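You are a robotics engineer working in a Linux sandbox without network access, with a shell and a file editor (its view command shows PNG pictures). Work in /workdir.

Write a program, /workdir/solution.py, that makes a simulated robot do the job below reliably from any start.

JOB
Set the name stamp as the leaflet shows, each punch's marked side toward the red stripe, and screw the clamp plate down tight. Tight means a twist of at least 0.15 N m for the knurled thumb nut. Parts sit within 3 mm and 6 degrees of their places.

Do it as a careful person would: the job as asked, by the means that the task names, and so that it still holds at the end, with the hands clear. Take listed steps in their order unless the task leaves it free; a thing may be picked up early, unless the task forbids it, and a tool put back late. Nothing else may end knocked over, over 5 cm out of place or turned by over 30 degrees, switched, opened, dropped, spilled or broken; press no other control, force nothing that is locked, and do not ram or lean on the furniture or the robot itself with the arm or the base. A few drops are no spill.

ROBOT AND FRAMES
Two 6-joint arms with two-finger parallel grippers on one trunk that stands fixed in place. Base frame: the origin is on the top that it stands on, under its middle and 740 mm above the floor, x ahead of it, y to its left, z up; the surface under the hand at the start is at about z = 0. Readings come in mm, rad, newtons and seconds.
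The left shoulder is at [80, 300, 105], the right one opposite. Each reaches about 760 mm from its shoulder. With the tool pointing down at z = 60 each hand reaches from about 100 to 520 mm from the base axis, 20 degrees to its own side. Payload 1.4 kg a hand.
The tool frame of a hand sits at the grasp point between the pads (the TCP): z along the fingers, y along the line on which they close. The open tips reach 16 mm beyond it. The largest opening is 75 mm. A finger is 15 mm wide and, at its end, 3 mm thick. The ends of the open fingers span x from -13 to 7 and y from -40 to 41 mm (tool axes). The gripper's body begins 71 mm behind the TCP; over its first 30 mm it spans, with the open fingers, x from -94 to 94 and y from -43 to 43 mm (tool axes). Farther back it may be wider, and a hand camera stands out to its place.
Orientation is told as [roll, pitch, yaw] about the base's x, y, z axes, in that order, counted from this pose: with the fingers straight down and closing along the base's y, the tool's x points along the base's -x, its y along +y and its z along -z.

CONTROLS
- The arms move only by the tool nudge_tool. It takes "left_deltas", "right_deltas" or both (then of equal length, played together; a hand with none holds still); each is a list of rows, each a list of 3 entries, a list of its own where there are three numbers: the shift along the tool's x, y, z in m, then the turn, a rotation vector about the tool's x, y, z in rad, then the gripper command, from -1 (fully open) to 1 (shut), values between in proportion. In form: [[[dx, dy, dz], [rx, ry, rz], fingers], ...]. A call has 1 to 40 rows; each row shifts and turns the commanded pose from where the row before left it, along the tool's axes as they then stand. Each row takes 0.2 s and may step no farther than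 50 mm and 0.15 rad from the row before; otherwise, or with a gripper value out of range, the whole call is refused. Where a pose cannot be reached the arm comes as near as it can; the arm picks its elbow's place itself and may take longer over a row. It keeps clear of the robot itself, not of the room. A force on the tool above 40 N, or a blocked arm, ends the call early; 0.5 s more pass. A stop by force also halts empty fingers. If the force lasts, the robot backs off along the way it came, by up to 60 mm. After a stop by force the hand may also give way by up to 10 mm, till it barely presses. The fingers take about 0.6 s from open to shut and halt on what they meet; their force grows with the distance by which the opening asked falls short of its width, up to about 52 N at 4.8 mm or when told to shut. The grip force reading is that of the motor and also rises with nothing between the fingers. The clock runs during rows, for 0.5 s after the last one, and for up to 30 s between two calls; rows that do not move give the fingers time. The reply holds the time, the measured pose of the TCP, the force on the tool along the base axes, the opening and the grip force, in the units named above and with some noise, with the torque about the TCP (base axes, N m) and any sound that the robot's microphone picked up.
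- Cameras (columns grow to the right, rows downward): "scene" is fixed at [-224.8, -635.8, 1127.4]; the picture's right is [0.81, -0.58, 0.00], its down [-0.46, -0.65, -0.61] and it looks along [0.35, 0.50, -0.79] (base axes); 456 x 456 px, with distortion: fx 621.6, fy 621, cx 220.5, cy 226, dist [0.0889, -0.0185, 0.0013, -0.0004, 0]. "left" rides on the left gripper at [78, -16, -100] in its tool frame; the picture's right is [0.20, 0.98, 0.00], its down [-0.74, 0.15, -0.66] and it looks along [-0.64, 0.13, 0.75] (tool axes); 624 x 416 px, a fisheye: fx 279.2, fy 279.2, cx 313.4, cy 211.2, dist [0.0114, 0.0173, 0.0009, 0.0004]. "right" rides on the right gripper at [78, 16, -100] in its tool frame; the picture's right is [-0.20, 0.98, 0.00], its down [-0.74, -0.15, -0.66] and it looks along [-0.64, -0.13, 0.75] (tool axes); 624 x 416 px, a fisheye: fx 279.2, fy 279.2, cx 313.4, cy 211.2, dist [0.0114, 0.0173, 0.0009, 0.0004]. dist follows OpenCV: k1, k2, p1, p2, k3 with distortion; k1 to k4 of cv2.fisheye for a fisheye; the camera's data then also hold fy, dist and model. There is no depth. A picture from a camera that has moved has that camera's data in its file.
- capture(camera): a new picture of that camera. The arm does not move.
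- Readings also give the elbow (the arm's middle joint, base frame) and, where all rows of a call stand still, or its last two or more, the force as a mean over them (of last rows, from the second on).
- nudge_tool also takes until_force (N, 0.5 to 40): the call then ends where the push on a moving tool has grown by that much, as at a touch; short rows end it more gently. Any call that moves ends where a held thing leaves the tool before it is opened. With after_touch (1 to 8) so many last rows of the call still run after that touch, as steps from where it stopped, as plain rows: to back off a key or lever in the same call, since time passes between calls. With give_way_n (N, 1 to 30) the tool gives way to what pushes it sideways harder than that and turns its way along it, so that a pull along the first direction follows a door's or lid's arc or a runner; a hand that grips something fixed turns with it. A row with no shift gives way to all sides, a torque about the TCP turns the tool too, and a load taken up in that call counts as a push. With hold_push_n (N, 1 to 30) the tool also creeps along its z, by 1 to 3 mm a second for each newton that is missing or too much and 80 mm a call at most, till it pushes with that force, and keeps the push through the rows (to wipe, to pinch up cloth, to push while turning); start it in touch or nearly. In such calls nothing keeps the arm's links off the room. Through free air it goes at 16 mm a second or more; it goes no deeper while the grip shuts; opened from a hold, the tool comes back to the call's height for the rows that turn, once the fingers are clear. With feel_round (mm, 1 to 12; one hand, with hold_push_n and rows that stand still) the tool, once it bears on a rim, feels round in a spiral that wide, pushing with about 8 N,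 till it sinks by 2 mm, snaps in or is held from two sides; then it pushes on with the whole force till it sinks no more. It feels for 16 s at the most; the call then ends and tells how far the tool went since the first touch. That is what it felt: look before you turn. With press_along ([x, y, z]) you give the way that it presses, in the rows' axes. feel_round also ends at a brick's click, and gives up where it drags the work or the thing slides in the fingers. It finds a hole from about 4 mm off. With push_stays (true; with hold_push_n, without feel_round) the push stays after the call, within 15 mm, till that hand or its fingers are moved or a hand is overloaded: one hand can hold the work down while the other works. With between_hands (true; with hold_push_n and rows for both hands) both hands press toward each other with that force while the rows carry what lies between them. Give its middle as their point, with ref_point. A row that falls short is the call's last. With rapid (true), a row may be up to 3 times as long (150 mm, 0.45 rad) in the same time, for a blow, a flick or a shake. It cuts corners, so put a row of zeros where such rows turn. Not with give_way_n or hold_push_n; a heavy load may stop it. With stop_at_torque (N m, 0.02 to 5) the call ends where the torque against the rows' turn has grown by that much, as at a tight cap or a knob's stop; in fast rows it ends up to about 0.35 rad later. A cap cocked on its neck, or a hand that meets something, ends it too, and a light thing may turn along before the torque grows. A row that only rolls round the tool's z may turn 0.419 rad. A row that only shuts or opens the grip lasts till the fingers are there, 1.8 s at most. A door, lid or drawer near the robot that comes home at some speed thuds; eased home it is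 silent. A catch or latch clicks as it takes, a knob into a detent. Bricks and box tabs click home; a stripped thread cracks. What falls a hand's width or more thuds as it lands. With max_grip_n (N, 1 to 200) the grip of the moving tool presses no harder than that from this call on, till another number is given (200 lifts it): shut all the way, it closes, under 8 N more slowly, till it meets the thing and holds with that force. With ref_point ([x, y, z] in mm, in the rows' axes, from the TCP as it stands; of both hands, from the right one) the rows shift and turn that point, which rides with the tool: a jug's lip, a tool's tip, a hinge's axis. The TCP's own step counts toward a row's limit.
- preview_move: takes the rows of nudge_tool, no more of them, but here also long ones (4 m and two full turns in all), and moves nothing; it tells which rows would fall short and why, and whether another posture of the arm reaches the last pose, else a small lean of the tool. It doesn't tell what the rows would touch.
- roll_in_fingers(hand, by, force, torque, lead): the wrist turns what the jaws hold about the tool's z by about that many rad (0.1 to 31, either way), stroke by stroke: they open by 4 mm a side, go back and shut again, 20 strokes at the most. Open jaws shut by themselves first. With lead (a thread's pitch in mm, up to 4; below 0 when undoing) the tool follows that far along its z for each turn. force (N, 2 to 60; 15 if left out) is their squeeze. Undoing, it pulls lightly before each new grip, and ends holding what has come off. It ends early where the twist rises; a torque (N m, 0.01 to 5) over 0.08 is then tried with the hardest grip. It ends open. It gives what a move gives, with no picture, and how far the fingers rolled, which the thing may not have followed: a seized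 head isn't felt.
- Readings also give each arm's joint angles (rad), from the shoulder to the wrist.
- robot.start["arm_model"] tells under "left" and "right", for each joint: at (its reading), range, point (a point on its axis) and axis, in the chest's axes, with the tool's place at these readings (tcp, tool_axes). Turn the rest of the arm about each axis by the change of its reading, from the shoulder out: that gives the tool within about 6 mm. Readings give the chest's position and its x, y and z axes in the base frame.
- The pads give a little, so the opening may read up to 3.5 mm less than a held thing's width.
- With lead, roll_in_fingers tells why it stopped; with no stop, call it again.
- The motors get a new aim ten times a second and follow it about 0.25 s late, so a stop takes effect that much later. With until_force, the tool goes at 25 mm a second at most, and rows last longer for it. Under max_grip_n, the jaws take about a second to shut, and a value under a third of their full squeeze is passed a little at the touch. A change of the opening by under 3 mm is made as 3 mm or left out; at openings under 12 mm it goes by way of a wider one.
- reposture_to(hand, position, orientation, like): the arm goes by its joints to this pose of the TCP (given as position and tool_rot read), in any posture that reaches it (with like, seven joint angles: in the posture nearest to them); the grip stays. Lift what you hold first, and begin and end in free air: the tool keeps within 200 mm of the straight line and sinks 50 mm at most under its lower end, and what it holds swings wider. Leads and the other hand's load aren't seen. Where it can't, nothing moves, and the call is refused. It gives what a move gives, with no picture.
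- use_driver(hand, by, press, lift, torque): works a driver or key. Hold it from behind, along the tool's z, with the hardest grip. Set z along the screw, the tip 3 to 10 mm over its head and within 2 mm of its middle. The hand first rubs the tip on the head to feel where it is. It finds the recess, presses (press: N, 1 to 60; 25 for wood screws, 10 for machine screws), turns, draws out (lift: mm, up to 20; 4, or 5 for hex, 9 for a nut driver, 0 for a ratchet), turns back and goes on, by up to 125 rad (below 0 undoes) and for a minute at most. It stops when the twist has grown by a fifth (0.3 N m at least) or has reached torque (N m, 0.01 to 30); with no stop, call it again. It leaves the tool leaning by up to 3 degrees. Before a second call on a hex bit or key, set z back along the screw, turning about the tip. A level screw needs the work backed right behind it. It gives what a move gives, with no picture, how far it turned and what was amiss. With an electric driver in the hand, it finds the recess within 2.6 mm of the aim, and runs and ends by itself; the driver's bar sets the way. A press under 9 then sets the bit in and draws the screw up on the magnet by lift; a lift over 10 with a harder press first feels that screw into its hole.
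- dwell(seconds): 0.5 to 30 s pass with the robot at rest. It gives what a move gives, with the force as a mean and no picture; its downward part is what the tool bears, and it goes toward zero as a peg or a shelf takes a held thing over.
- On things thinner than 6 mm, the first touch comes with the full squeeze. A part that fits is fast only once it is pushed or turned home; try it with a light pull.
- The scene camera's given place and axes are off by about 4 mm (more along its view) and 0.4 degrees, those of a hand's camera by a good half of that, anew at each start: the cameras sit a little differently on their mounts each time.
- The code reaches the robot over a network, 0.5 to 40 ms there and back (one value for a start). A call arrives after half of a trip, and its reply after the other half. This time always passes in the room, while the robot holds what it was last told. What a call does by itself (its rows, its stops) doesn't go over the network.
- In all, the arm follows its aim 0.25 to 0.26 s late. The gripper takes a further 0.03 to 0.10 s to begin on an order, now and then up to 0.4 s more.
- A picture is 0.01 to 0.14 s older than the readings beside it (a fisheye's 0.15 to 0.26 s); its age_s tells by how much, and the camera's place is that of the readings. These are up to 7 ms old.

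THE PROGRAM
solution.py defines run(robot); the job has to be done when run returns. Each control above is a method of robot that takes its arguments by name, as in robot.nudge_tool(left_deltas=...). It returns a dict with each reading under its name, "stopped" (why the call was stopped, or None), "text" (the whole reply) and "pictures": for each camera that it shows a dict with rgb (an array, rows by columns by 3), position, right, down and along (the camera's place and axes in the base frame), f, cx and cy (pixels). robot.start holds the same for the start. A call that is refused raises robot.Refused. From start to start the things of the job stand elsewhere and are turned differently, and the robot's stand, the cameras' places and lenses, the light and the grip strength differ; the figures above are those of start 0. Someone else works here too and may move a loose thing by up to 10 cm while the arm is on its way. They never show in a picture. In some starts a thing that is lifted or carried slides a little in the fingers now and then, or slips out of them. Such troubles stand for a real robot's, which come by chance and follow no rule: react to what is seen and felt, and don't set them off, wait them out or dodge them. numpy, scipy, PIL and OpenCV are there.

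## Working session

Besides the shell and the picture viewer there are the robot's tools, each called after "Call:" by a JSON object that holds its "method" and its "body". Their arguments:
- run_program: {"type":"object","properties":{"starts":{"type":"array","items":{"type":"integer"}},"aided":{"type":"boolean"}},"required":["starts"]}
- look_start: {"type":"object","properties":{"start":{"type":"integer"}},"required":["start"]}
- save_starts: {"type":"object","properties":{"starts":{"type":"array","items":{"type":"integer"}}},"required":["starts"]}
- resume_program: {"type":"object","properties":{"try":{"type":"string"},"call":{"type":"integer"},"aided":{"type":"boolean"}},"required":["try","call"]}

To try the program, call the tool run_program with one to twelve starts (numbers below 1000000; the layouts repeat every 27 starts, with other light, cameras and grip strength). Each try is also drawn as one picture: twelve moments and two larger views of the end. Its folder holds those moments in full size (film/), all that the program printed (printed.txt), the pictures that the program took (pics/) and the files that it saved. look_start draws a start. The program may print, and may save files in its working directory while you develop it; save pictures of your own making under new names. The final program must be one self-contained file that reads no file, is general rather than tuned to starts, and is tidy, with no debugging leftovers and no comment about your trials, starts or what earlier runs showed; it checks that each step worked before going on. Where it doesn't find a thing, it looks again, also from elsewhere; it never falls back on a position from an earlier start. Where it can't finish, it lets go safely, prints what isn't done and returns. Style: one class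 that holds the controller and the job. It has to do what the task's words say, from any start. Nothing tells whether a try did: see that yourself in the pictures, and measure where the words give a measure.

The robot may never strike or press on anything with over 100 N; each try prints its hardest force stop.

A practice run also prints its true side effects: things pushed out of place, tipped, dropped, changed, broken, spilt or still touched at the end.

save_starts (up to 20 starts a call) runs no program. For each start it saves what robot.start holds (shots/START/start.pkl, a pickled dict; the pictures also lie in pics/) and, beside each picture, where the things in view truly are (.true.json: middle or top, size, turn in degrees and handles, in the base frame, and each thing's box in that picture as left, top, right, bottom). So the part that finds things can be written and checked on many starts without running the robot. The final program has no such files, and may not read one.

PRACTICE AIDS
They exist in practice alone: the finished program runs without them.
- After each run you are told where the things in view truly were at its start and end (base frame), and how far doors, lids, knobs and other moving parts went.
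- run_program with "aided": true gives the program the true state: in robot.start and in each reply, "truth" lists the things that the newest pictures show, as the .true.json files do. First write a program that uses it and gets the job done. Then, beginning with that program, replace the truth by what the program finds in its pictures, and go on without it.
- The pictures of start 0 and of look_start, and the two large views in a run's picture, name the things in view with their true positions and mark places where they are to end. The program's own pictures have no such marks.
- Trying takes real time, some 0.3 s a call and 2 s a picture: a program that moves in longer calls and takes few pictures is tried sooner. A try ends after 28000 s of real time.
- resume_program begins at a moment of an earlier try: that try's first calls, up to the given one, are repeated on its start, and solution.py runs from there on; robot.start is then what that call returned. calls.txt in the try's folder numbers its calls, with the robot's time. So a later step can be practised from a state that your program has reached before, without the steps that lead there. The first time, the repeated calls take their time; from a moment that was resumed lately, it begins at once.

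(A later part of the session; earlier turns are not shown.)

```bash
cd /workdir && cat src/a_head.py src/b_geometry.py src/c_motion.py
```

```text
"""Sets the name stamp: the punches into the holder, the clamp plate on top, both nuts tight.

Lengths are in mm, angles in rad. Places are kept in the frame of the felt mat: its origin is on
the table under the mat's middle, x points away from the robot, y to the left and z up. The arms'
readings are too far off for this job, so every hand picture is matched to the edges of the mat,
the holder and the plate, and that match keeps a model of each arm calibrated.
"""
import re
from contextlib import suppress
from functools import cache, partial
from types import SimpleNamespace

import cv2
import numpy as np
from numpy.linalg import inv, norm
from scipy import ndimage
from scipy.spatial.transform import Rotation
from scipy.special import expit

X, Y, Z = np.eye(3)

# The job. Each line: the x of its row on the holder, and its letters from right to left.
LINES = ((15, "DIVRASHA"), (-15, "BRASS"))
SEATS = [(row, index) for row, (_, letters) in enumerate(LINES) for index in range(len(letters))]
PITCH = 19.0
TIGHT, WRIST_FRICTION = 0.15, 0.18

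# The station. Sizes come as half lengths in x and y.
MAT, MAT_TOP, FELT_BOTTOM = (159.3, 369.2), 9.2, 7.5
HOLDER, HOLDER_TOP, HOLDER_X = (31.2, 128.1), 27.5, 30.0
POCKET, POCKET_FLOOR, POCKET_DEPTH = (9.15, 7.6), 15.5, 12.0
STUD_Y, STUD_TOP = 112.0, 43.0
PLATE, PLATE_THICK, PLATE_X, REST_TOP = (28.22, 127.25), 6.0, -85.0, 19.4
SLOTS = ((15, (6.74, 75.15)), (-15, (6.74, 46.64)))
LEAFLET_HALF, LEAFLET_LEAN = 210.0, 0.53
NUT_RADIUS, NUT_HOLE, NUT_HIGH, THREAD, THREAD_START = 12.4, 3.6, 10.7, 1.25, 40.3

# A punch: the origin is under its foot and its marked side faces -y. Boxes: half x, half y, z, z.
FOOT, SHANK = (7.3, 8.8, 0.0, 11.0), (7.5, 5.8, 11.0, 30.0)
FACE_Z, MARK_Z, GRIP_Z = 31.25, 20.0, 23.5
STROKES = {
    "A": [[(-4, -4.1), (0, 4.2), (4, -4.1)], [(-2.5, -1.65), (2.5, -1.65)]],
    "B": [[(-4.1, .2), (2.5, .1), (3.5, 2.8), (1.6, 4.2), (-4.1, 4.2), (-4.1, -4.2), (2, -4.2),
           (4.2, -2.9), (3.2, .5)]],
    "D": [[(-4.1, -4.2), (-4.1, 4.2), (.85, 4.2), (4.1, 2.2), (4.1, -2.2), (.85, -4.2),
           (-4.1, -4.2)]],
    "E": [[(4.1, 4.2), (-4.1, 4.2), (-4.1, -4.2), (4.1, -4.2)], [(-4.1, 0), (2.1, 0)]],
    "H": [[(-4.1, -4.2), (-4.1, 4.2)], [(4.1, -4.2), (4.1, 4.2)], [(-4.1, 0), (4.1, 0)]],
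    "I": [[(0, -4.2), (0, 4.2)], [(-2.1, 4.2), (2.1, 4.2)], [(-2.1, -4.2), (2.1, -4.2)]],
    "K": [[(-4, -4.1), (-4, 4.1)], [(4, 4.1), (-3.9, -.9)], [(-1.2, .9), (4, -4.1)]],
    "L": [[(-4.1, 4.1), (-4.1, -4.2), (4, -4.2)]],
    "R": [[(-4.1, -4.1), (-4.1, 4.2), (2, 4.2), (4.2, 2.6), (3.1, -.1), (-4.1, -.5)],
          [(-.2, -.3), (3.9, -4.1)]],
    "S": [[(3.9, 3.1), (1.8, 4.3), (-2, 4.3), (-4.1, 2.8), (-3.6, .75), (3.6, -.75), (4.1, -2.8),
           (2, -4.3), (-1.8, -4.3), (-3.9, -3.1)]],
    "V": [[(-4, 4.2), (0, -4.1), (4, 4.2)]],
}
SYMMETRIC = "HIS"
# How well the edges of a thing have to match those of the pictures when it is first found.
OUTLINE_MATCH = {"punch": 0.33, "nut": 0.48}

# The channels that are made of each picture. PLAIN is low only for dark grey, as on the fingers.
LIGHT, GREEN, BLUE, PLAIN = range(4)

# An arm: the step to each joint and its axis, from the shoulder out, then the step to the TCP.
LINKS = ((0, 0, 105), (20, 0, 0), (0, 0, 264), (-60, 0, 245), (0, 0, 74.5), (0, 0, 0))
AXES = (Z, Y, Y, Y, X, Z)
TCP = np.array([44, 0, 165.8])
LOW = np.array([-2.58, -1.536, 0.035, -1.536, -1.536, -2.059])
HIGH = np.array([2.58, 2.059, 3.054, 1.536, 1.536, 2.059])
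STIFFNESS = np.array([80, 80, 80, 10, 10, 10])
DOWN = np.diag([-1.0, 1, -1, 1])
PARKED = np.array([0.35, 0.0, 1.55, 1.35, 0, 0])

# Spread of an arm's calibration: base twist, joint zeros, sag, slack, tool twist, local twist.
ARM_SPREAD = np.array([15, 15, 8, .02, .025, .03] + [.03] * 6 + [0, .01, .01, .015, .015, 0]
                      + [.002] * 6 + [3, 3, 3, .01, .01, .01] + [.4, .4, .4, .002, .002, .002])
ARM_SLACK = np.array([-.003, -.001, 0, -.002, -.003, -.004])
# How far a joint's aim has to lead it: friction, friction per load, offset, offset per load.
LEAD = np.array([[9, 0, 0, 0], [0, 19, 0, 2], [4, 14, 0, 2],
                 [14, 0, 0, 20], [14, 20, 0, 35], [14, 0, 0, 0]]) * 1e-3

# The hand in the tool frame, as cross-sections (z, x from, x to, y from, y to). A finger's y counts
# from its pad; the camera's is that of the left hand.
FINGER = ((16, -6, 7, 0, 2.5), (2, -18, 7.5, 0, 4.5), (-22, -38, 8.5, 0, 11),
          (-42, -60, 9.5, 0, 18), (-58, -94, 11, 0, 25), (-72, -94, 11, 0, 25))
PALM = ((-60, -94, 11, -47, 47), (-92, -94, 11, -47, 47))
WRIST = ((-92, -78, -10, -35, 35), (-205, -78, -10, -35, 35))
CAMERA = ((-93, 68, 96, -31, -1), (-105, 0, 96, -31, -1), (-135, -10, 85, -31, -1))
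# Balls around the left hand, by which the robot keeps it off its own body: middle and radius.
BALLS = np.array([(-43, 0, -85, 69), (83, -20, -124, 15), (-23, 0, -42, 62)])
# The edges that a finger shows its camera: from, to, the side that is not finger.
FINGER_EDGES = (((7, 2, 14), (7.5, 4, 2), Y), ((7.5, 3.9, -2), (9, 11.2, -30), Y),
                ((6, .8, 14.8), (6, 2, 14.8), X + Z), ((5, .6, 16), (-5, .6, 16), -Y),
                ((-9, .35, 12), (-36, 1.5, -20), -Y))

# The height map that keeps the hands off things: its half size, and how much its layers are grown.
RELIEF_SPAN = np.array([460, 720])
RELIEF_GROWTH = np.array([0, 2, 4, 7, 12])
# Hands and what they carry travel above this height, which nothing on the table reaches.
CEILING = 49.0

# Between which gaps the fingers hold each kind of thing, and how wide they open for it at least.
HOLD = {"punch": (8.5, 36), "nut": (20, 29), "plate": (52, 59)}
OPENING = {"punch": 27.0, "nut": 39.0, "plate": 75.0}
# The same for a thing that is taken askew out of a corner; the plate is taken through its slots.
ASKEW_OPENING = {"punch": 46.0, "nut": 46.0, "plate": 26.0}
# What it costs to put a thing down and grasp it anew, on the scale of StampSetter.effort.
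REGRASP = 12.0
# How far the hand may lean, in degrees, while it turns a nut.
NUT_LEANS = np.array([0, 10])
# How a punch is turned about the leading corner of its foot as it enters its pocket.
TILT = np.radians([10, -12, 0])


def pose(shift=(0, 0, 0), turn=(0, 0, 0)):
    """Rigid transforms from shifts and rotation vectors; leading axes broadcast."""
    shift, turn = np.broadcast_arrays(np.array(shift, float), np.array(turn, float))
    out = np.zeros(shift.shape[:-1] + (4, 4))
    out[..., :3, :3] = Rotation.from_rotvec(turn.reshape(-1, 3).copy()).as_matrix().reshape(
        shift.shape + (3,))
    out[..., :3, 3] = shift
    out[..., 3, 3] = 1
    return out


def turned(axis, angle):
    return pose(turn=np.multiply.outer(angle, axis))


def twisted(six):
    return pose(six[..., :3], six[..., 3:])


def twist(m):
    """Shift and rotation vector of rigid transforms, the reverse of twisted."""
    turn = Rotation.from_matrix(m[..., :3, :3].reshape(-1, 3, 3)).as_rotvec()
    return np.concatenate([m[..., :3, 3], turn.reshape(m.shape[:-2] + (3,))], -1)


def moved(m, points):
    return np.asarray(points, float) @ np.swapaxes(m[..., :3, :3], -1, -2) + m[..., None, :3, 3]


def about(point, change):
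    """A change of pose that is given about a point instead of the origin."""
    return pose(point) @ change @ pose(-point)


def heading(m):
    return np.arctan2(m[..., 1, 0], m[..., 0, 0])


def grid(*axes):
    """All combinations of the given values, one a row."""
    return np.stack(np.meshgrid(*axes, indexing="ij"), -1).reshape(-1, len(axes)).astype(float)


def lowest(values):
    """The indices of the least of some values."""
    return np.unravel_index(np.argmin(values), np.shape(values))


def box(place, half_x, half_y, bottom, top):
    """A box as the pose of its middle and its half lengths."""
    return place @ pose((0, 0, (bottom + top) / 2)), np.array([half_x, half_y, (top - bottom) / 2])


def corners(solid):
    return moved(solid[0], grid((-1, 1), (-1, 1), (-1, 1)) * solid[1])


def skin(sections, step):
    """Points on the surface through a row of cross-sections, one array for each stretch."""
    stretches = []
    for a, b in zip(sections, sections[1:]):
        points = []
        for z, x0, x1, y0, y1 in np.linspace(a, b, int(abs(b[0] - a[0]) / step) + 2):
            xs, ys = (np.linspace(p, q, int((q - p) / step) + 2) for p, q in ((x0, x1), (y0, y1)))
            points += [grid(xs, (y0, y1), z), grid((x0, x1), ys[1:-1], z)]
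        stretches.append(np.vstack(points))
    return stretches


def chain(q):
    """The frames of an arm's joints and of its tool, from the foot of the arm."""
    frames = [np.eye(4)]
    for i, (link, axis) in enumerate(zip(LINKS, AXES)):
        frames.append(frames[-1] @ pose(link, np.multiply.outer(q[..., i], axis)))
    return frames[1:] + [frames[-1] @ pose(TCP)]


def joints_for(tool):
    """The joint angles, elbow up, for tool poses; NaN where they are out of reach."""
    wrist = tool[..., :3, 3] - tool[..., :3, :3] @ TCP - LINKS[0]
    swing = np.arctan2(wrist[..., 1], wrist[..., 0])
    r = turned(Z, -swing) @ tool
    pitch = np.arctan2(r[..., 0, 2], r[..., 2, 2]) % (2 * np.pi)
    out = np.hypot(wrist[..., 0], wrist[..., 1]) - LINKS[1][0] - LINKS[4][2] * np.sin(pitch)
    up = wrist[..., 2] - LINKS[4][2] * np.cos(pitch)
    upper, fore = norm(LINKS[2]), norm(LINKS[3])
    cosine = (out ** 2 + up ** 2 - upper ** 2 - fore ** 2) / (2 * upper * fore)
    bend = np.arccos(np.where(abs(cosine) < 1, cosine, np.nan))
    shoulder = np.arctan2(out, up) - np.arctan2(fore * np.sin(bend), upper + fore * np.cos(bend))
    elbow = bend - np.arctan2(LINKS[3][0], LINKS[3][2])
    return np.stack([swing, shoulder, elbow, pitch - shoulder - elbow,
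                     -np.arcsin(r[..., 1, 2]), np.arctan2(r[..., 1, 0], r[..., 1, 1])], -1)


def torques(q, point, force):
    """The torque about each joint, in N m, of a force at a point of the tool."""
    frames = chain(q)
    at = moved(frames[-1], [point])[..., 0, :]
    return np.stack([np.cross(f[..., :3, :3] @ axis, at - f[..., :3, 3]) @ force
                     for f, axis in zip(frames, AXES)], -1) / 1000


def load(q):
    """The lever of the hand's weight about each joint, in units of 300 mm."""
    return torques(q, (-44, 0, -110), Z) / 0.3


def eased(count):
    """Fractions of a way for so many rows, slow at both ends."""
    return (1 - np.cos(np.linspace(0, np.pi, max(int(count), 1) + 1)[1:])) / 2


def camera_pose(picture):
    axes = np.column_stack([picture["right"], picture["down"], picture["along"]])
    return pose(picture["position"], Rotation.from_matrix(axes).as_rotvec())


def pixels(lens, points):
    """Columns and rows of points that are given in the camera's axes."""
    x, y, z = np.moveaxis(points, -1, 0)
    k = lens["dist"]
    if lens["model"] == "fisheye":
        radius = np.hypot(x, y) + 1e-9
        angle = np.minimum(np.arctan2(radius, z), 1.8)
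        scale = angle * np.polyval([k[3], k[2], k[1], k[0], 1], angle ** 2) / radius
    else:
        scale = np.polyval([k[4], k[1], k[0], 1], (x * x + y * y) / z ** 2) / z
    return np.stack([lens["f"] * x * scale + lens["cx"], lens["fy"] * y * scale + lens["cy"]], -1)


def project(view, points):
    return pixels(view.lens, (points - view.pose[:3, 3]) @ view.pose[:3, :3])


def sample(image, where, outside=0.0):
    """An image's values at columns and rows."""
    return ndimage.map_coordinates(image, [where[..., 1], where[..., 0]], order=1, cval=outside)


def edge(start, end, side, channel, step=4.0, fine=False):
    """Points along an edge as rows: place, direction, the side on which the channel is higher,
    the channel, and whether the edge is too near to others for a wide search."""
    length = norm(np.subtract(end, start))
    points = np.linspace(start, end, max(3, int(length / step)))
    rest = np.r_[np.subtract(end, start) / length, side, channel, fine]
    return np.hstack([points, np.tile(rest, (len(points), 1))])


def rectangle(middle, half, inward, channel, trim, **options):
    """The edges of a level rectangle; inward is 1 where the channel is higher inside, else -1."""
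    return np.vstack([edge(middle + out * far - along * (long - trim),
                           middle + out * far + along * (long - trim),
                           -inward * out, channel, **options)
                      for axis, along, far, long in ((X, Y, *half), (Y, X, *half[::-1]))
                      for out in (axis, -axis)])


def stroke_image(letter, points, blur):
    """How white a punch's mirrored letter is at points of its face."""
    a, b = (np.array([p for line in STROKES[letter] for p in line[part]]) * (-1, 1)
            for part in (slice(None, -1), slice(1, None)))
    offset = points[..., None, :2] - a
    along = np.clip((offset * (b - a)).sum(-1) / ((b - a) ** 2).sum(-1), 0, 1)
    return expit((1 - norm(offset - along[..., None] * (b - a), axis=-1).min(-1)) / blur)


def best_place(points, image, patches, angles):
    """Where a pattern of rectangles (weight, x, y, half x, half y) best fits a top view."""
    cell = points[1, 0, 0] - points[0, 0, 0]
    reach = int(max(np.hypot(abs(x) + a, abs(y) + b) for _, x, y, a, b in patches) / cell)
    steps = cell * np.arange(-reach, reach + 1)
    scores = []
    for angle in angles:
        local = moved(turned(Z, -angle), grid(steps, steps, 0))
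        pattern = sum(weight * (abs(local[:, 0] - x) < a) * (abs(local[:, 1] - y) < b)
                      for weight, x, y, a, b in patches).reshape(len(steps), -1)
        scores.append(cv2.filter2D(image.astype(np.float32), -1, pattern / abs(pattern).sum(),
                                   borderType=cv2.BORDER_CONSTANT))
    turn, *at = lowest(-np.array(scores))
    return pose(points[tuple(at)], angles[turn] * Z)


def plane(xs, ys, z):
    return grid(xs, ys, z).reshape(len(xs), len(ys), 3)


def hand_poses(points, yaws, leans, back=0.0):
    """Tool poses that point at places from above. A lean tips the hand to its camera's side."""
    return (pose(points, np.multiply.outer(yaws, Z)) @ DOWN @ turned(Y, -np.radians(leans))
            @ pose(np.multiply.outer(back, -Z)))


@cache
def creases(kind):
    """Points along the edges of a punch or a nut, as rows of four vectors: the place, the stretch
    of edge that it stands for, and the normals of the faces that show it."""
    if kind == "nut":
        rims = [(radius * X + z * Z, radius / 10 * Y, up, side)
                for z, up in ((0, -Z), (NUT_HIGH, Z))
                for radius, side in ((NUT_RADIUS, X), (NUT_HOLE, up))]
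        return moved(turned(Z, np.radians(range(0, 360, 12))), np.vstack(rims)).reshape(-1, 4, 3)
    rows = []
    for place, half in (box(np.eye(4), *part) for part in (FOOT, SHANK)):
        for along, first, second in ((X, Y, Z), (Y, X, Z), (Z, X, Y)):
            for a, b, step in grid((-1, 1), (-1, 1), (-0.7, -0.25, 0.25, 0.7)):
                point = place[:3, 3] + (a * first + b * second + step * along) * half
                waist = abs(point[2] - FOOT[3]) < 0.1 and along is not Z
                faces = a * first, a * first if waist else b * second
                rows.append((point, 0.3 * along * half, *faces))
    return np.array(rows)


def body(kind):
    """Points along the edges of a punch or a nut, the corners included."""
    places, stretches = creases(kind)[:, :2].swapaxes(0, 1)
    return np.vstack([places - stretches, places + stretches])


def middle_of(thing):
    return moved(thing.pose, body(thing.kind)).mean(0)


def overturned(nut):
    """The pose of a nut with its other face up."""
    return nut @ about(NUT_HIGH / 2 * Z, turned(Y, np.pi))


def resting(kind, tilts):
    """Poses of a thing that touches the ground with its middle over the origin, for given tilts
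    in degrees about x and y."""
    turns = pose(turn=np.radians(np.c_[tilts, np.zeros(len(tilts))]))
    points = moved(turns, body(kind))
    return pose(-np.c_[points[..., :2].mean(1), points[..., 2].min(1)]) @ turns


def grasps_of(kind):
    """The ways to grasp a thing: tool poses in its frame, with their leans and their drawbacks.
    Those that are not plain serve only to bring it to a better place."""
    quarters = np.pi / 2 * np.arange(4)
    height, options = {
        "plate": (5, (quarters[1::2], range(-30, 31, 5), (0, 2), 0, (0, -65, 65, -90, 90),
                      (0, -0.2, 0.2))),
        "nut": (8, (np.radians(range(0, 360, 15)), np.r_[-140, -130, -70:71:10, 130, 140], (0, 3),
                    (0, -5), 0, 0)),
        "punch": (GRIP_Z, (quarters, np.r_[-135:-60:7.5, -60:60:5, 60:136:7.5], (0, 3, 6),
                           (0, -9, -17), 0, 0))}[kind]
    yaws, leans, backs, lows, alongs, skews = grid(*options).T
    # A punch is held a little aside, so that the fingers pass its neighbour in the holder.
    aside = -3.0 * (kind == "punch") * (abs(np.cos(yaws)) > 0.5) * (abs(leans) < 35)
    points = np.column_stack([aside, alongs, height + lows])
    poses = about(points, turned(Y, skews)) @ hand_poses(points, yaws, leans, backs + 10)
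    oddities = np.count_nonzero([lows, alongs, skews], axis=0)
    return SimpleNamespace(poses=poses, leans=leans, plain=oddities == 0,
                           drawbacks=backs / 2 + 3 * oddities + abs(alongs) / 20)


def best_route(first, costs, finish, drawbacks):
    """The cheapest way from a first grasp over stopovers to a last grasp; the costs are given by
    arm, stopover and grasp. Gives its cost, the first arm and grasp, and the stopovers."""
    onward, route = finish, []
    for _ in range(4):
        pick = costs + (onward + drawbacks)[:, None]
        put = costs + pick.min((0, 2))[:, None] + REGRASP
        onward = np.minimum(finish, put.min(1))
    total = first + put.min(1)
    arm, grasp = lowest(total)
    while not route or (len(route) < 4 and onward[arm, grasp] < finish[arm, grasp]):
        route.append(put[arm, :, grasp].argmin())
        arm, grasp = lowest(pick[:, route[-1]])
    return total.min(), lowest(total), route


class StampSetter:
    """The controller of both arms, and the job."""

    def __init__(self, robot):
        self.robot = robot
        self.arms = [self.new_arm("left", 1), self.new_arm("right", -1)]
        self.base = np.eye(4)
        self.holder = pose((HOLDER_X, 0, 0))
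        self.plate = self.new_thing("plate", pose((PLATE_X, 0, REST_TOP)))
        self.plate_is_landmark = True
        self.patterns = self.letter_patterns()
        self.leaflet = SimpleNamespace(pose=pose((MAT[0] + 10, 0, 0), LEAFLET_LEAN * Y), half=500)
        self.grasps = {kind: grasps_of(kind) for kind in OPENING}
        self.things, self.views, self.reads, self.lost = [], [], [], []
        self.random = np.random.default_rng(0)
        self.surveyed, self.tight, self.troubles = False, [], 0

    def new_thing(self, kind, place):
        """A punch's letter is None till it is read, and sided tells that its marked side is known.
        A thing that is grasped askew turns in the fingers by an unknown angle."""
        return SimpleNamespace(kind=kind, pose=place, letter=None, match=0.0, sided=False,
                               seat=None, grasp=None, askew=False)

    # The arms' models

    def new_arm(self, name, side):
        start = self.robot.start
        arm = SimpleNamespace(
            name=name, side=side, foot=pose((60, 300 * side, 0)), way=np.zeros(6), held=None,
            model=np.r_[np.zeros(18), ARM_SLACK, np.zeros(12)], doubt=np.diag(ARM_SPREAD ** 2),
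            lead=LEAD.copy(), lead_doubt=np.tile(np.eye(4) * 3e-3 ** 2, (6, 1, 1)),
            push=np.zeros(6), opening=75.0, astray=True, parked=False, outlooks=None,
            looks=0, barred=[], picked_at=None, window=None)
        self.read(arm, start)
        arm.aim = arm.last_look = arm.q
        arm.camera = inv(arm.foot @ chain(arm.q)[-1]) @ camera_pose(start["pictures"][name])
        return arm

    def read(self, arm, reply):
        turn = Rotation.from_euler("xyz", reply[arm.name + "_tool_rot"]).as_rotvec()
        arm.q = joints_for(inv(arm.foot) @ pose(reply[arm.name + "_position"], turn) @ DOWN)
        arm.gap = reply[arm.name + "_finger_gap"]
        arm.reply = reply

    def joint_errors(self, model, q, way):
        """By how much the links truly stand beyond the motors' readings."""
        return model[..., 6:12] + model[..., 12:18] * load(q) + model[..., 18:24] * way

    def mounts(self, arm, model):
        """The true pose of an arm's foot, and the offset of its tool."""
        return (self.base @ arm.foot @ twisted(model[..., :6]),
                twisted(model[..., 24:30] + model[..., 30:]))

    def links(self, arm):
        return arm.q + self.joint_errors(arm.model, arm.q, arm.way)

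    def tool(self, arm, links=None, model=None):
        """The true pose of the tool, as it stands or at the given link angles."""
        model = arm.model if model is None else model
        if links is None:
            links = arm.q + self.joint_errors(model, arm.q, arm.way)
        foot, offset = self.mounts(arm, model)
        return foot @ chain(links)[-1] @ offset

    def links_for(self, arm, tool, margin=0.05):
        """The link angles for true tool poses; NaN where a joint would be near its limit."""
        foot, offset = self.mounts(arm, arm.model)
        links = joints_for(inv(foot) @ tool @ inv(offset))
        q = links - arm.model[6:12]
        inside = ((q > LOW + margin) & (q < HIGH - margin)).all(-1, keepdims=True)
        return np.where(inside, links, np.nan)

    def lead_terms(self, q, way):
        weight = load(q)
        return np.stack([way, way * abs(weight), np.ones_like(weight), weight], -1)

    def learn_lead(self, arm, joints):
        """Learns from how far the given joints came to rest behind their aims."""
        terms = self.lead_terms(arm.q, arm.way)
        for j in np.flatnonzero(joints):
            doubt = arm.lead_doubt[j] + np.diag([3e-4, 0, 5e-4, 0]) ** 2
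            gain = doubt @ terms[j] / (terms[j] @ doubt @ terms[j] + 4e-3 ** 2)
            arm.lead[j] += gain * np.clip(arm.aim[j] - arm.q[j] - terms[j] @ arm.lead[j], -.02, .02)
            arm.lead_doubt[j] = doubt - np.outer(gain, terms[j] @ doubt)

    # Motion

    def rows(self, arm, aims):
        """Joint aims as the argument of a move."""
        tools = chain(np.vstack([arm.aim, aims]))[-1]
        return {arm.name + "_deltas": [
            [(step[:3] / 1000).tolist(), step[3:].tolist(), 1 - arm.opening / 37.5]
            for step in twist(inv(tools[:-1]) @ tools[1:])]}

    def send(self, arm, aims, **options):
        """Plays joint aims as rows. Tells whether they all ran."""
        tools = chain(np.vstack([arm.aim, aims]))[-1]
        steps = twist(inv(tools[:-1]) @ tools[1:])
        splits = np.maximum(norm(steps[:, :3], axis=1) / 45, norm(steps[:, 3:], axis=1) / 0.14)
        splits /= 3 if options.get("rapid") else 1
        aims = np.vstack([np.linspace(a, b, int(n) + 2)[1:]
                          for a, b, n in zip(np.vstack([arm.aim, aims]), aims, splits)])
        for part in np.split(aims, range(40, len(aims), 40)):
            reply = self.robot.nudge_tool(**self.rows(arm, part), **options)
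            self.read(arm, reply)
            arm.aim, arm.parked = part[-1], False
            if reply["stopped"] or any("out of reach" in key for key in reply):
                # The robot now holds both arms where they are, not where they were aimed.
                for each in self.arms:
                    self.read(each, reply)
                    each.aim, each.push, each.astray = each.q, np.zeros(6), True
                return False
        return True

    def drive(self, arm, path, free=True, push=(0, 0, 0), **options):
        """Takes the links along a path. Each joint's aim leads it by its friction, and by what
        it takes to push with the given force. A move that touches something is not free.
        Tells whether the arm got to the end."""
        path = np.atleast_2d(path)
        if np.isnan(path).any():
            raise RuntimeError("a pose is out of reach")
        at, aim, aims, driven = self.links(arm), arm.aim - arm.push, [], np.zeros(6, bool)
        for links in path:
            going = abs(links - at) > 8e-4
            arm.way = np.where(going, np.sign(links - at), arm.way)
            q = links - self.joint_errors(arm.model, links - arm.model[6:12], arm.way)
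            aim = np.where(going, q + (self.lead_terms(q, arm.way) * arm.lead).sum(-1), aim)
            at, driven = np.where(going, links, at), driven | going
            aims.append(aim)
        aims, push = np.array(aims + aims[-1:]), torques(path[-1], 25 * Z, push) / STIFFNESS
        aims += np.linspace(arm.push, push, len(aims))
        arm.push = push
        arrived = self.send(arm, np.clip(aims, LOW + 0.005, HIGH - 0.005), **options)
        if arm.held:
            arm.held.pose = self.tool(arm) @ arm.held.grasp
        if arm.reply["stopped"]:
            raise RuntimeError(arm.reply["stopped"])
        if free and arrived:
            self.learn_lead(arm, driven)
        return arrived

    def straight(self, start, goal, step):
        """Tool poses from one to another, about so many mm apart."""
        way = twist(inv(start) @ goal)
        count = max(norm(way[:3]), 150 * norm(way[3:])) / step + 1
        return start @ twisted(np.multiply.outer(eased(count), way))

    def glide(self, arm, *goals, step=4.0, free=True, **options):
        """Moves the tool in straight lines through the given poses."""
        stops = [self.tool(arm), *goals]
        tools = np.vstack([self.straight(a, b, step) for a, b in zip(stops, stops[1:])])
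        self.drive(arm, self.links_for(arm, tools, margin=0), free, **options)

    def settle(self, arm, goal, within, lever=30.0):
        """Corrects the tool till it is about that near to the goal, also at so long a lever."""
        for leniency in np.linspace(1, 2.5, 7):
            off = twist(about(-goal[:3, 3], self.tool(arm) @ inv(goal)))
            if norm(off * (1, 1, 0.5, 20, 20, lever)) < within * leniency or arm.astray:
                break
            self.drive(arm, self.links_for(arm, goal, margin=0))

    def descend(self, arm, *goals, within, lever=30.0):
        """Glides down and settles. Gives the height at which something holds the hand up, or 0."""
        lead = arm.lead.copy()
        self.glide(arm, *goals)
        self.settle(arm, goals[-1], within, lever)
        height = (self.tool(arm) - goals[-1])[2, 3]
        if height < 3.5 + within:
            return 0.0
        self.say("   held up", height)  # DBG
        arm.lead = lead
        return height

    def resync(self, arm):
        """In free air, makes the robot's commanded pose the one that is kept here. The robot
        refuses that where the hand is too near to its body; the arm is then still astray."""
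        tool, (swing, shoulder, elbow, pitch, side, roll) = arm.foot @ chain(arm.aim)[-1], arm.aim
        like = [-arm.side * swing, shoulder, 0, elbow, pitch, np.pi / 2 - arm.side * side,
                -arm.side * roll]
        with suppress(self.robot.Refused):
            self.read(arm, self.robot.reposture_to(
                hand=arm.name, position=tool[:3, 3].tolist(), like=[float(v) for v in like],
                orientation=Rotation.from_matrix((tool @ DOWN)[:3, :3]).as_euler("xyz").tolist()))
            arm.astray = False

    def grip(self, arm, opening):
        arm.opening = float(np.clip(opening, 0, 75))
        self.send(arm, [arm.aim] * 2)
```

```bash
cd /workdir && cat src/d_vision.py
```

```text
    # What stands where

    def metal(self):
        return [box(self.holder, *HOLDER, 0, HOLDER_TOP), *self.boxes_of(self.plate)]

    def ground(self, points):
        """The height of the table, the mat, the holder or the plate at given places."""
        heights = np.zeros(points.shape[:-1])
        for place, half in [box(np.eye(4), *np.add(MAT, 1), 0, MAT_TOP), *self.metal()]:
            inside = (abs((points - place[:3, 3])[..., :2] @ place[:2, :2]) < half[:2]).all(-1)
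            heights = np.where(inside, place[2, 3] + half[2], heights)
        return heights

    def pocket(self, row, index):
        """The pose of a punch that sits in a pocket."""
        x, letters = LINES[row]
        y = (index - (len(letters) - 1) / 2) * PITCH
        return self.holder @ pose((x, y, POCKET_FLOOR), -np.pi / 2 * Z)

    def boxes_of(self, thing, place=None):
        place = thing.pose if place is None else place
        if thing.kind == "punch":
            return [box(place, *FOOT), box(place, *SHANK[:3], 31)]
        if thing.kind == "plate":
            return [box(place, *PLATE, 0, PLATE_THICK)]
        return [box(place @ turned(Z, angle), NUT_RADIUS, 0.6 * NUT_RADIUS, 0, NUT_HIGH)
                for angle in np.pi / 3 * np.arange(3)]

    def trunk(self):
        """Boxes around the robot's mast and the feet of its arms."""
        solids = [box(self.base, 52, 52, 0, 90), box(self.base, 32, 32, 0, 600)]
        for arm in self.arms:
            foot = self.base @ arm.foot
            solids += [box(foot, 38, 102, 0, 5), box(foot, 45, 45, 0, 150)]
        return solids

    def solids(self, but=()):
        """Boxes around all that stands on the mat and the table."""
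        solids = self.trunk()
        for side in (1, -1):
            solids += [box(self.holder @ pose((0, side * STUD_Y, 0)), 4, 4, 28, STUD_TOP),
                       box(pose((PLATE_X, side * 90, 0)), 42, 7, 0, REST_TOP)]
        if not any(self.holder is other for other in but):
            solids.append(box(self.holder, *HOLDER, 0, HOLDER_TOP))
        for thing in [self.plate, *self.things]:
            if not any(thing is other for other in but):
                solids += self.boxes_of(thing)
        return solids

    def hidden(self, view, points, solids, grown=0.0):
        """Which points lie behind or in one of the solids, seen from the camera."""
        eye, hit = view.pose[:3, 3], np.zeros(len(points), bool)
        rays = (points - eye).astype(np.float32)
        for place, half in solids:
            start = (eye - place[:3, 3]) @ place[:3, :3]
            along = place[:3, :3].T.astype(np.float32) @ rays.T + 1e-6
            a, b = ((side * (half + grown) - start)[:, None].astype(np.float32) / along
                    for side in (-1, 1))
            enter, leave = np.minimum(a, b).max(0), np.maximum(a, b).min(0)
            hit |= (enter < leave) & (enter < 0.995) & (leave > 0)
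        return hit

    # Pictures

    def hand_points(self, gap, step):
        """Points on the hand in the tool frame, one array for each convex piece."""
        pieces = [(piece + gap / 2 * Y) * (1, side, 1)
                  for piece in skin(FINGER, step) for side in (1, -1)]
        return pieces + skin(PALM, 2 * step) + skin(WRIST, 2 * step)

    def new_view(self, picture, place, arm=None):
        """A picture made ready for measuring, with the hand's own pixels masked."""
        rgb = cv2.GaussianBlur(picture["rgb"].astype(np.float32), (0, 0), 0.6)
        hand = np.zeros(rgb.shape[:2], np.uint8)
        if arm:
            for piece in self.hand_points(arm.gap, 6):
                outline = pixels(picture, moved(inv(arm.camera), piece)).round().astype(np.int32)
                cv2.fillConvexPoly(hand, cv2.convexHull(outline), 1)
            grey = np.median(rgb[ndimage.binary_erosion(hand, iterations=8)], axis=0) + 5
            rgb *= grey.mean() / grey
        red, green, blue = rgb.transpose(2, 0, 1)
        light, top = (red + blue) / 2, np.maximum(np.maximum(red, green), blue)
        colour = (np.maximum(red, green) - np.minimum(red, blue)) / (top + 20)
        lit = cv2.erode((cv2.blur(top, (5, 5)) > 6).astype(np.float32), np.ones((9, 9)))
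        clear = lit * (1 - cv2.dilate(hand, np.ones((3, 3))))
        margin = cv2.distanceTransform(np.pad(clear, 1).astype(np.uint8), cv2.DIST_L2, 5)
        return SimpleNamespace(
            lens=picture, pose=place, lit=lit, clear=clear, margin=margin[1:-1, 1:-1],
            channels=np.array([light, 200 * (green - red) / (green + red + 20),
                               200 * (blue - green) / (blue + green + 20),
                               200 * colour + np.maximum(light - 85, 0) / 1.5]))

    def framed(self, view, cameras, points):
        """Whether things at the points lie wholly in a view like this one, from camera poses."""
        local = moved(inv(cameras), points)
        margin = sample(view.margin, pixels(view.lens, local)) / view.lens["f"]
        return margin * norm(local, axis=-1) > 17

    def find_edges(self, view, edges, change, reach):
        """Searches across each edge point, so many pixels to both sides, for the steepest rise.
        Gives the pixels, the search directions, which points are in view and which were found."""
        at, ahead, aside = (project(view, moved(change, edges[:, :3] + step / 2))
                            for step in (0, edges[:, 3:6], edges[:, 6:9]))
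        across = (ahead - at)[:, ::-1] * (1, -1)
        across *= (np.sign(((aside - at) * across).sum(1)) / (norm(across, axis=1) + 1e-9))[:, None]
        steps = np.arange(-reach - 1, reach + 1.1, 0.5)
        line = at[:, None] + steps[:, None] * across[:, None]
        where = np.broadcast_arrays(edges[:, 9:10], line[..., 1], line[..., 0])
        profile = ndimage.map_coordinates(view.channels, where, order=1, mode="nearest")
        rise = 2 * ndimage.gaussian_filter1d(profile, 1.5, order=1) * sample(view.clear, line)
        peak = rise[:, 2:-2].argmax(1) + 2
        before, best, after = (rise[np.arange(len(peak)), peak + i] for i in (-1, 0, 1))
        bend = 2 * best - before - after + 1e-6
        offset = steps[peak] + np.clip((after - before) / bend, -2, 2) / 4
        seen = sample(view.clear, at) > 0.99
        found = seen & (best > 5) & (best >= before) & (best >= after)
        return at + offset[:, None] * across, across, seen, found

    def align(self, view, edges, pivot, doubt, reaches, six=np.zeros(6)):
        """Fits edges to a picture by a twist about the pivot, whose covariance is the doubt."""
        to_pivot, nudges = inv(pivot), np.vstack([np.zeros(6), 1e-4 * np.eye(6)])
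        for reach in reaches:
            change = pivot @ twisted(six) @ to_pivot
            target, across, seen, found = self.find_edges(view, edges, change, reach)
            found &= (edges[:, 10] == 0) | (reach <= 3)
            for width in np.maximum(0.5, reach / np.array([2, 3, 5])):
                at = project(view, moved(pivot @ twisted(six + nudges) @ to_pivot, edges[:, :3]))
                off = ((at - target) * across).sum(-1)
                slope = (off[1:] - off[0]) / 1e-4
                weighted = slope * found / (1 + (off[0] / width) ** 2) / max(1, reach / 3) ** 2
                left = doubt @ inv(np.eye(6) + weighted @ slope.T @ doubt)
                six = left @ weighted @ (six @ slope - off[0])
        good = found & (abs(off[0]) < 1.2)
        return SimpleNamespace(change=pivot @ twisted(six) @ to_pivot, doubt=left, seen=seen,
                               good=good, share=good.sum() / max(seen.sum(), 10))

    def placed(self, edges, place):
        turn = place[:3, :3].T
        return np.hstack([moved(place, edges[:, :3]), edges[:, 3:6] @ turn, edges[:, 6:9] @ turn,
                          edges[:, 9:]])

    def mat_edges(self, view):
        edges = rectangle(MAT_TOP * Z, MAT, 1, GREEN, 4, step=8)
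        edges[((view.pose[:3, 3] - edges[:, :3]) * edges[:, 6:9]).sum(1) < 0, 2] = FELT_BOTTOM
        return edges

    def holder_edges(self, view):
        """The holder's outline, and those rims of empty pockets whose wall faces the camera."""
        taken = [thing.seat for thing in self.things]
        edges = [self.placed(rectangle(HOLDER_TOP * Z, HOLDER, 1, LIGHT, 2), self.holder)]
        mouth = rectangle(POCKET_DEPTH * Z, POCKET[::-1], -1, LIGHT, 2.5, fine=True)
        for seat in (seat for seat in SEATS if seat not in taken):
            rim = self.placed(mouth, self.pocket(*seat))
            sight = rim[:, :3] - view.pose[:3, 3]
            edges.append(rim[(sight * rim[:, 6:9]).sum(1) > (sight ** 2).sum(1) / 700])
        return np.vstack(edges)

    def plate_edges(self, place):
        edges = [rectangle(x * X + PLATE_THICK * Z, half, -1, LIGHT, 2, fine=True)
                 for x, half in SLOTS] + [rectangle(PLATE_THICK * Z, PLATE, 1, LIGHT, 5)]
        return self.placed(np.vstack(edges), place)

    def in_sight(self, view, edges):
        inside = sample(view.lit, project(view, edges[:, :3])) > 0
        return edges[inside][~self.hidden(view, edges[inside, :3] + Z, self.solids())]

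    def register(self, arm, view):
        """Finds the camera's true pose from the station's edges and calibrates the arm by it."""
        keep = np.exp(-abs(arm.q - arm.last_look).max() / 0.3)
        fade = np.r_[np.ones(30), np.full(6, keep)]
        arm.model, arm.last_look = arm.model * fade, arm.q
        drift = np.diag(ARM_SPREAD ** 2 * (1.0001 - fade ** 2))
        arm.doubt = arm.doubt * np.outer(fade, fade) + drift
        models = arm.model + np.vstack([np.zeros(36), 1e-4 * np.eye(36)])
        cameras = self.tool(arm, model=models) @ arm.camera
        view.pose = cameras[0]
        slope = twist(inv(cameras[1:]) @ view.pose).T / 1e-4
        doubt = slope @ arm.doubt @ slope.T
        fixed = self.in_sight(view, np.vstack([self.mat_edges(view), self.holder_edges(view)]))
        edges = fixed
        if self.plate_is_landmark:
            edges = np.vstack([fixed, self.in_sight(view, self.plate_edges(self.plate.pose))])
        fit = self.align(view, edges, view.pose, doubt, (7, 3, 2))
        wider = arm.doubt + np.diag(ARM_SPREAD ** 2) / 30
        wide = slope @ wider @ slope.T
        for guess in self.random.multivariate_normal(np.zeros(6), wide, 6 if arm.looks > 2 else 16):
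            if fit.share > 0.85 or fit.seen.sum() < 30:
                break
            other = self.align(view, edges, view.pose, wide, (30, 20, 14, 7, 3, 2), guess)
            if other.share > fit.share + 0.1:
                fit, doubt, arm.doubt = other, wide, wider
        good, seen = (np.add.reduceat(np.r_[part, 0], [0, len(fixed)])
                      for part in (fit.good, fit.seen))
        if good[0] > 0.75 * seen[0] > 40 and good[1] < 0.3 * seen[1] and seen[1] > 60:
            self.plate_is_landmark = False
            if not self.plate.seat:
                self.lost.append(self.plate)
            return self.register(arm, view)
        view.sure = fit.share > (0.6 if arm.looks else 0.8) and fit.good.sum() > 25
        view.fit, fit.six = fit, twist(inv(view.pose) @ fit.change @ view.pose)  # DBG
        if view.sure:
            gain = arm.doubt @ slope.T @ inv(doubt)
            arm.doubt -= gain @ (doubt - fit.doubt) @ gain.T
            seen_from = inv(fit.change) @ view.pose
            for _ in range(2):
                arm.model += gain @ twist(inv(seen_from) @ self.tool(arm) @ arm.camera)
            view.pose, arm.looks = seen_from, arm.looks + 1

    def look(self, arm):
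        picture = self.robot.capture(camera=arm.name)["pictures"][arm.name]
        view = self.new_view(picture, None, arm)
        if arm.held:
            arm.held.pose = self.tool(arm) @ arm.held.grasp
        self.register(arm, view)
        if arm.held:
            arm.held.pose = self.tool(arm) @ arm.held.grasp
        return view

    def mount_camera(self, arm):
        """Finds where the camera sits on the hand, from the open fingers in the first picture."""
        view = self.new_view(self.robot.start["pictures"][arm.name], arm.camera, arm)
        arm.window, view.clear = view, view.lit
        edges = np.vstack([edge(*((np.array([a, b]) + arm.gap / 2 * Y) * (1, side, 1)),
                                out * (1, side, 1), PLAIN, step=2)
                           for a, b, out in FINGER_EDGES for side in (1, -1)])
        fit = self.align(view, edges, np.eye(4), np.diag([5.0, 4, 6, 0, 0, 0]), (10, 5, 2))
        if fit.share > 0.45:
            arm.camera = inv(fit.change) @ arm.camera

    # Letters

    def letter_patterns(self):
        """Each letter at each turn as seen on a small disc, and the part that its face covers."""
        disc = grid(np.arange(-7, 7.1, 0.7), np.arange(-7, 7.1, 0.7), 0)
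        disc = disc[norm(disc, axis=1) < 7.4]
        angles = np.radians(np.arange(0, 360, 6))
        local = moved(turned(Z, -angles), disc)
        face = np.tile((abs(local[..., :2]) < (6.8, 5.7)).all(-1), (len(STROKES), 1))
        face = face / face.sum(1, keepdims=True)
        ink = np.vstack([stroke_image(letter, local, 0.45) for letter in STROKES])
        ink -= (ink * face).sum(1, keepdims=True)
        ink *= face / np.sqrt((ink ** 2 * face).sum(1, keepdims=True))
        return SimpleNamespace(disc=disc, angles=angles, face=face.T, ink=ink.T)

    def guess_letters(self, view, middle):
        """The letters and poses of upright punches whose faces match near a point, with their
        correlations, the best first."""
        patterns, middles = self.patterns, middle + grid(range(-2, 3), range(-2, 3), 0)
        patches = sample(view.channels[LIGHT], project(view, middles[:, None] + patterns.disc))
        spread = np.sqrt(abs(patches ** 2 @ patterns.face - (patches @ patterns.face) ** 2))
        match = (patches @ patterns.ink / (spread + 2)).reshape(len(middles), len(STROKES), -1)
        best, at = match.max(0), middles[match.argmax(0)] - FACE_Z * Z
        peaks = np.argwhere(best >= np.maximum(ndimage.maximum_filter1d(best, 9, mode="wrap"),
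                                               best.max() - 0.15))
        return [(list(STROKES)[i], pose(at[i, k], patterns.angles[k] * Z), best[i, k])
                for i, k in sorted(peaks, key=lambda peak: -best[tuple(peak)])[:6]]

    def fit_letter(self, view, letter, place):
        """Shifts and turns a punch in the plane of its face till its letter matches the picture.
        Gives the pose and the correlation."""
        points = grid(np.arange(-6.5, 6.6, 0.5), np.arange(-5.5, 5.6, 0.5), FACE_Z)
        ink = stroke_image(letter, points, 0.2 + norm(view.pose[:3, 3] - place[:3, 3]) / 900)
        nudges = twisted(np.vstack([np.zeros(6), np.diag([.2, .2, 0, 0, 0, .04])[[0, 1, 5]]]))
        for _ in range(6):
            at = project(view, moved(place @ nudges, points))
            shown = sample(view.clear, at[0]) > 0.99
            if shown.mean() < 0.35:
                return place, 0.0
            light = sample(view.channels[LIGHT], at[:, shown])
            terms = np.column_stack([*(light[0] - light[1:]), ink[shown], np.ones(shown.sum())])
            step = np.clip(np.linalg.lstsq(terms, light[0], rcond=None)[0][:3], -4, 4)
            place = place @ pose((.2 * step[0], .2 * step[1], 0), .04 * step[2] * Z)
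        return place, np.corrcoef(light[0] + 1e-3 * ink[shown], ink[shown])[0, 1]

    def read_letter(self, view, middle):
        """The letter, pose and correlation of the upright punch whose face lies near a point.
        The correlation is 0 where the face is not wholly seen."""
        letter, place, match = self.guess_letters(view, middle)[0]
        if match > 0.6:
            guesses = self.guess_letters(view, place[:3, 3] + FACE_Z * Z)
            letter, place, match = max(((letter, *self.fit_letter(view, letter, place))
                                        for letter, place, _ in guesses), key=lambda fit: fit[2])
        face = moved(place, grid((-5, 0, 5), (-5, 0, 5), FACE_Z))
        return letter, place, match * (sample(view.clear, project(view, face)).min() > 0.99)

    def face_toward(self, eye, point):
        """Where the face of an upright punch lies that the eye sees in the direction of a point."""
        def at(floor):
            return eye + (point - eye) * (floor + FACE_Z - eye[2]) / (point[2] - eye[2])

        if any(norm((self.pocket(*seat)[:3, 3] - at(POCKET_FLOOR))[:2]) < 4 for seat in SEATS):
            return at(POCKET_FLOOR)
        return at(self.ground(at(MAT_TOP)) or min(self.ground(at(0)), MAT_TOP))

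    def letters_in(self, view):
        """The upright punches that a picture shows from above: letter, pose and correlation."""
        eye, height = view.pose[:3, 3], MAT_TOP + FACE_Z
        span = min(1.4 * (eye[2] - height), 240)
        xs, ys = (np.arange(max(c - span, -half - 70), min(c + span, half + 70))
                  for c, half in zip(eye, MAT))
        points = plane(xs, ys, height)
        at = project(view, points)
        light = sample(view.channels[LIGHT], at).astype(np.float32)
        around = cv2.morphologyEx(light, cv2.MORPH_OPEN, np.ones((6, 6)))
        white = cv2.blur((light - around) / (around + 40), (10, 10))
        white = cv2.GaussianBlur(white, (0, 0), 2) * sample(view.clear, at)
        peaks = (white == cv2.dilate(white, np.ones((13, 13)))) & (white > 0.15)
        middles = points[peaks][np.argsort(-white[peaks])]
        seated = [solid for thing in self.things if thing.seat for solid in self.boxes_of(thing)]
        known = (self.hidden(view, middles, seated, 1)
                 | self.hidden(view, middles - 12 * Z, self.metal(), 1))
        found = []
        for middle in middles[~known][:24]:
            letter, place, match = self.read_letter(view, self.face_toward(eye, middle))
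            if match > 0.86 and all(norm(place[:3, 3] - other[1][:3, 3]) > 8 for other in found):
                found.append((letter, place, match))
        return found

    def side_contrast(self, view, punch, place, side):
        """How uneven a broad side of an upright punch looks; None where it isn't seen well."""
        points = moved(place, grid(range(-4, 5), side * SHANK[1], MARK_Z + np.arange(-3, 4)))
        sight, at = view.pose[:3, 3] - points[0], project(view, points)
        if (norm(sight) > 280 or side * sight @ place[:3, 1] < 0.45 * norm(sight)
                or sample(view.clear, at).min() < 0.99
                or self.hidden(view, points[::2], self.solids(but=[punch]), 1.5).any()):
            return None
        light = sample(view.channels[LIGHT], at)
        return light.std() / (light.mean() + 10)

    # Outlines

    def cover(self, view, solids, grown):
        """The pixels that some solids cover."""
        covered = np.zeros(view.clear.shape, np.uint8)
        for place, half in solids:
            long = np.eye(3)[half.argmax()]
            cuts = np.linspace(-half.max(), half.max(), int(half.max() / 25) + 2)
            for a, b in zip(cuts, cuts[1:]):
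                size = half * (1 - long) + (b - a) / 2 * long + grown
                outline = project(view, corners((place @ pose((a + b) / 2 * long), size)))
                if np.ptp(outline, axis=0).max() < 400:
                    cv2.fillConvexPoly(covered, cv2.convexHull(outline.round().astype(np.int32)), 1)
        return covered > 0

    def likeness(self, view, kind):
        """For each pixel, 1 where it has the colour of a punch's or a nut's top and -1 where it
        hasn't; 0 where the hand or something known may be seen, but for bare metal tops."""
        tops = self.cover(view, [box(place, *half[:2] - 1.5, half[2], half[2])
                                 for place, half in self.metal()], 0)
        pockets = [box(self.pocket(*seat), *POCKET[::-1], POCKET_DEPTH, POCKET_DEPTH)
                   for seat in SEATS]
        known = self.cover(view, self.solids(but=[self.holder, self.plate]) + pockets, 1.5)
        shown = view.clear * ~(known | (self.cover(view, self.metal(), 1.5) & ~tops))
        light = view.channels[LIGHT]
        blue = view.channels[BLUE] - np.percentile(view.channels[BLUE][view.clear > 0], 30)
        if kind == "punch":
            bright = np.percentile(np.r_[light[tops & (shown > 0)], 0], 70)
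            like = np.minimum(blue - 18, np.where(tops, 0.6 * bright - light, np.inf))
        else:
            like = np.maximum(-8 - blue, np.where(tops, -np.inf, light - 200))
        like = np.where(shown > 0, np.clip(like / 3, -1, 1), -1).astype(np.float32)
        return shown * cv2.morphologyEx(like, cv2.MORPH_CLOSE, np.ones((9, 9)))

    def edge_field(self, view):
        """A picture's edges as complex numbers: their strength, and twice their direction."""
        light = np.log(cv2.GaussianBlur(view.lens["rgb"].astype(np.float32), (0, 0), 0.8) + 20)
        field = ((cv2.Sobel(light, -1, 0, 1) - 1j * cv2.Sobel(light, -1, 1, 0)) ** 2).sum(-1)
        strength = np.sqrt(abs(field)).astype(np.float32) + 1e-6
        return field / strength / (cv2.dilate(strength, np.ones((5, 5))) + 0.15) * view.clear

    def fit_outline(self, views, kind, places, spread):
        """Moves each of some poses till the thing's edges lie on those of the pictures. Gives the
        better ones of these poses, the best first, and how well they match."""
        rows, fields = creases(kind), [self.edge_field(view) for view in views]
        points, stretches, normals = rows[:, 0], rows[:, 1], rows[:, 2:]
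        for scale in (1, 1, 0.7, 0.5, 0.35, 0.25, 0.2, 0.15, 0.1):
            steps = self.random.normal(size=(len(places), max(12, 150 // len(places)), 6))
            steps[:, 0] = 0
            middles = moved(places, points).mean(1, keepdims=True)
            tried = about(middles, twisted(steps * scale * spread)) @ places[:, None]
            scores, total = 0, 0
            for view, field in zip(views, fields):
                sight = moved(inv(places), view.pose[None, :3, 3]) - points
                facing = (sight[:, :, None] * normals).sum(-1).max(-1) > 0.1 * norm(sight, axis=-1)
                start, end = (project(view, moved(places, points + step))
                              for step in (0, stretches))
                along = ((end - start) @ (1, 1j) + 1e-6)[:, None]
                weights = facing[:, None] * abs(along)
                weights /= weights.sum(-1, keepdims=True)
                at = project(view, moved(tried, points))
                field = ndimage.gaussian_filter(field, max(3 * scale - 0.9, 0))
                scores += (weights * sample(field, at) * (abs(along) / along) ** 2).real.sum(-1)
                total += np.maximum((weights * sample(view.clear, at)).sum(-1), 0.8)
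            scores /= total
            kept = len(places) if scale > 0.6 else max(8, len(places) // 2)
            order = np.argsort(-scores.max(1))[:kept]
            places, matches = tried[order, scores[order].argmax(1)], scores[order].max(1)
        return places, matches

    def refit(self, view, kind, place, spread):
        places, matches = self.fit_outline([view], kind, np.tile(place, (16, 1, 1)), spread)
        return places[0], matches[0]

    def fit_plate(self, views, place, spread, reaches=(9, 3, 2)):
        """Fits the plate's edges to pictures. Gives its pose and the share of the edges found."""
        doubt, good, seen = np.diag(np.square(spread)), 0, 10
        for view in views:
            fit = self.align(view, self.plate_edges(place), place, doubt, reaches)
            place, doubt = fit.change @ place, fit.doubt
            good, seen = good + fit.good.sum(), seen + fit.seen.sum()
        return place, good / seen

    def measure(self, view, thing):
        """Where a picture shows a thing, near to its noted pose; None if it isn't there."""
        place = thing.pose
        if thing is self.plate:
            for spread, reaches, needed in (((2, 2, 0, 0, 0, 0.02), (9, 3, 2), 0.8),
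                                            ((3, 3, 3, 0.03, 0.1, 0.02), (14, 7, 3, 2), 0.55)):
                place, match = self.fit_plate([view], thing.pose, spread, reaches)
                self.say("   measure plate", twist(inv(thing.pose) @ place) * [1, 1, 1, 57, 57, 57], round(match, 2))  # DBG
                if match > needed:
                    return place
            return None
        if thing.letter:
            starts = pose(grid(range(-6, 7, 3), range(-6, 7, 3), 0)) @ place
            read, match = max((self.fit_letter(view, thing.letter, start) for start in starts),
                              key=lambda fit: fit[1])
            self.say("   measure letter", thing.letter, twist(inv(thing.pose) @ read) * [1, 1, 1, 57, 57, 57], round(match, 2))  # DBG
            if self.read_letter(view, read[:3, 3] + FACE_Z * Z)[2] > max(match + 0.04, 0.9):
                return None
            if match > 0.68:
                return read
            if match > 0.5:
                place = read
            elif self.troubles < 2:
                return None
        turn = 0.15 * (thing.kind == "punch")
        place, match = self.refit(view, thing.kind, place, (3, 3, 0, 0, 0, turn))
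        self.say("   measure outline", thing.kind, thing.letter, twist(inv(thing.pose) @ place) * [1, 1, 1, 57, 57, 57], round(match, 2))  # DBG
        return place if match > 0.33 - 0.02 * min(self.troubles, 4) else None

    def has_slid(self, view, arm):
        """Looks whether the thing in a hand has slid down in the fingers, and notes how far."""
        thing = arm.held
        starts = pose(np.outer(range(-18, 0), Z)) @ thing.pose
        places, matches = self.fit_outline([view], thing.kind, starts, (0.3, 0.3, 1, 0, 0, 0))
        _, as_noted = self.refit(view, thing.kind, thing.pose, (0.3, 0.3, 0.3, 0, 0, 0))
        slid = matches[0] > as_noted + 0.12
        if slid:
            self.say("   slid", (places[0] - thing.pose)[:3, 3], "%.2f" % matches[0])  # DBG
            thing.pose, thing.grasp = places[0], inv(self.tool(arm)) @ places[0]
        return slid
```

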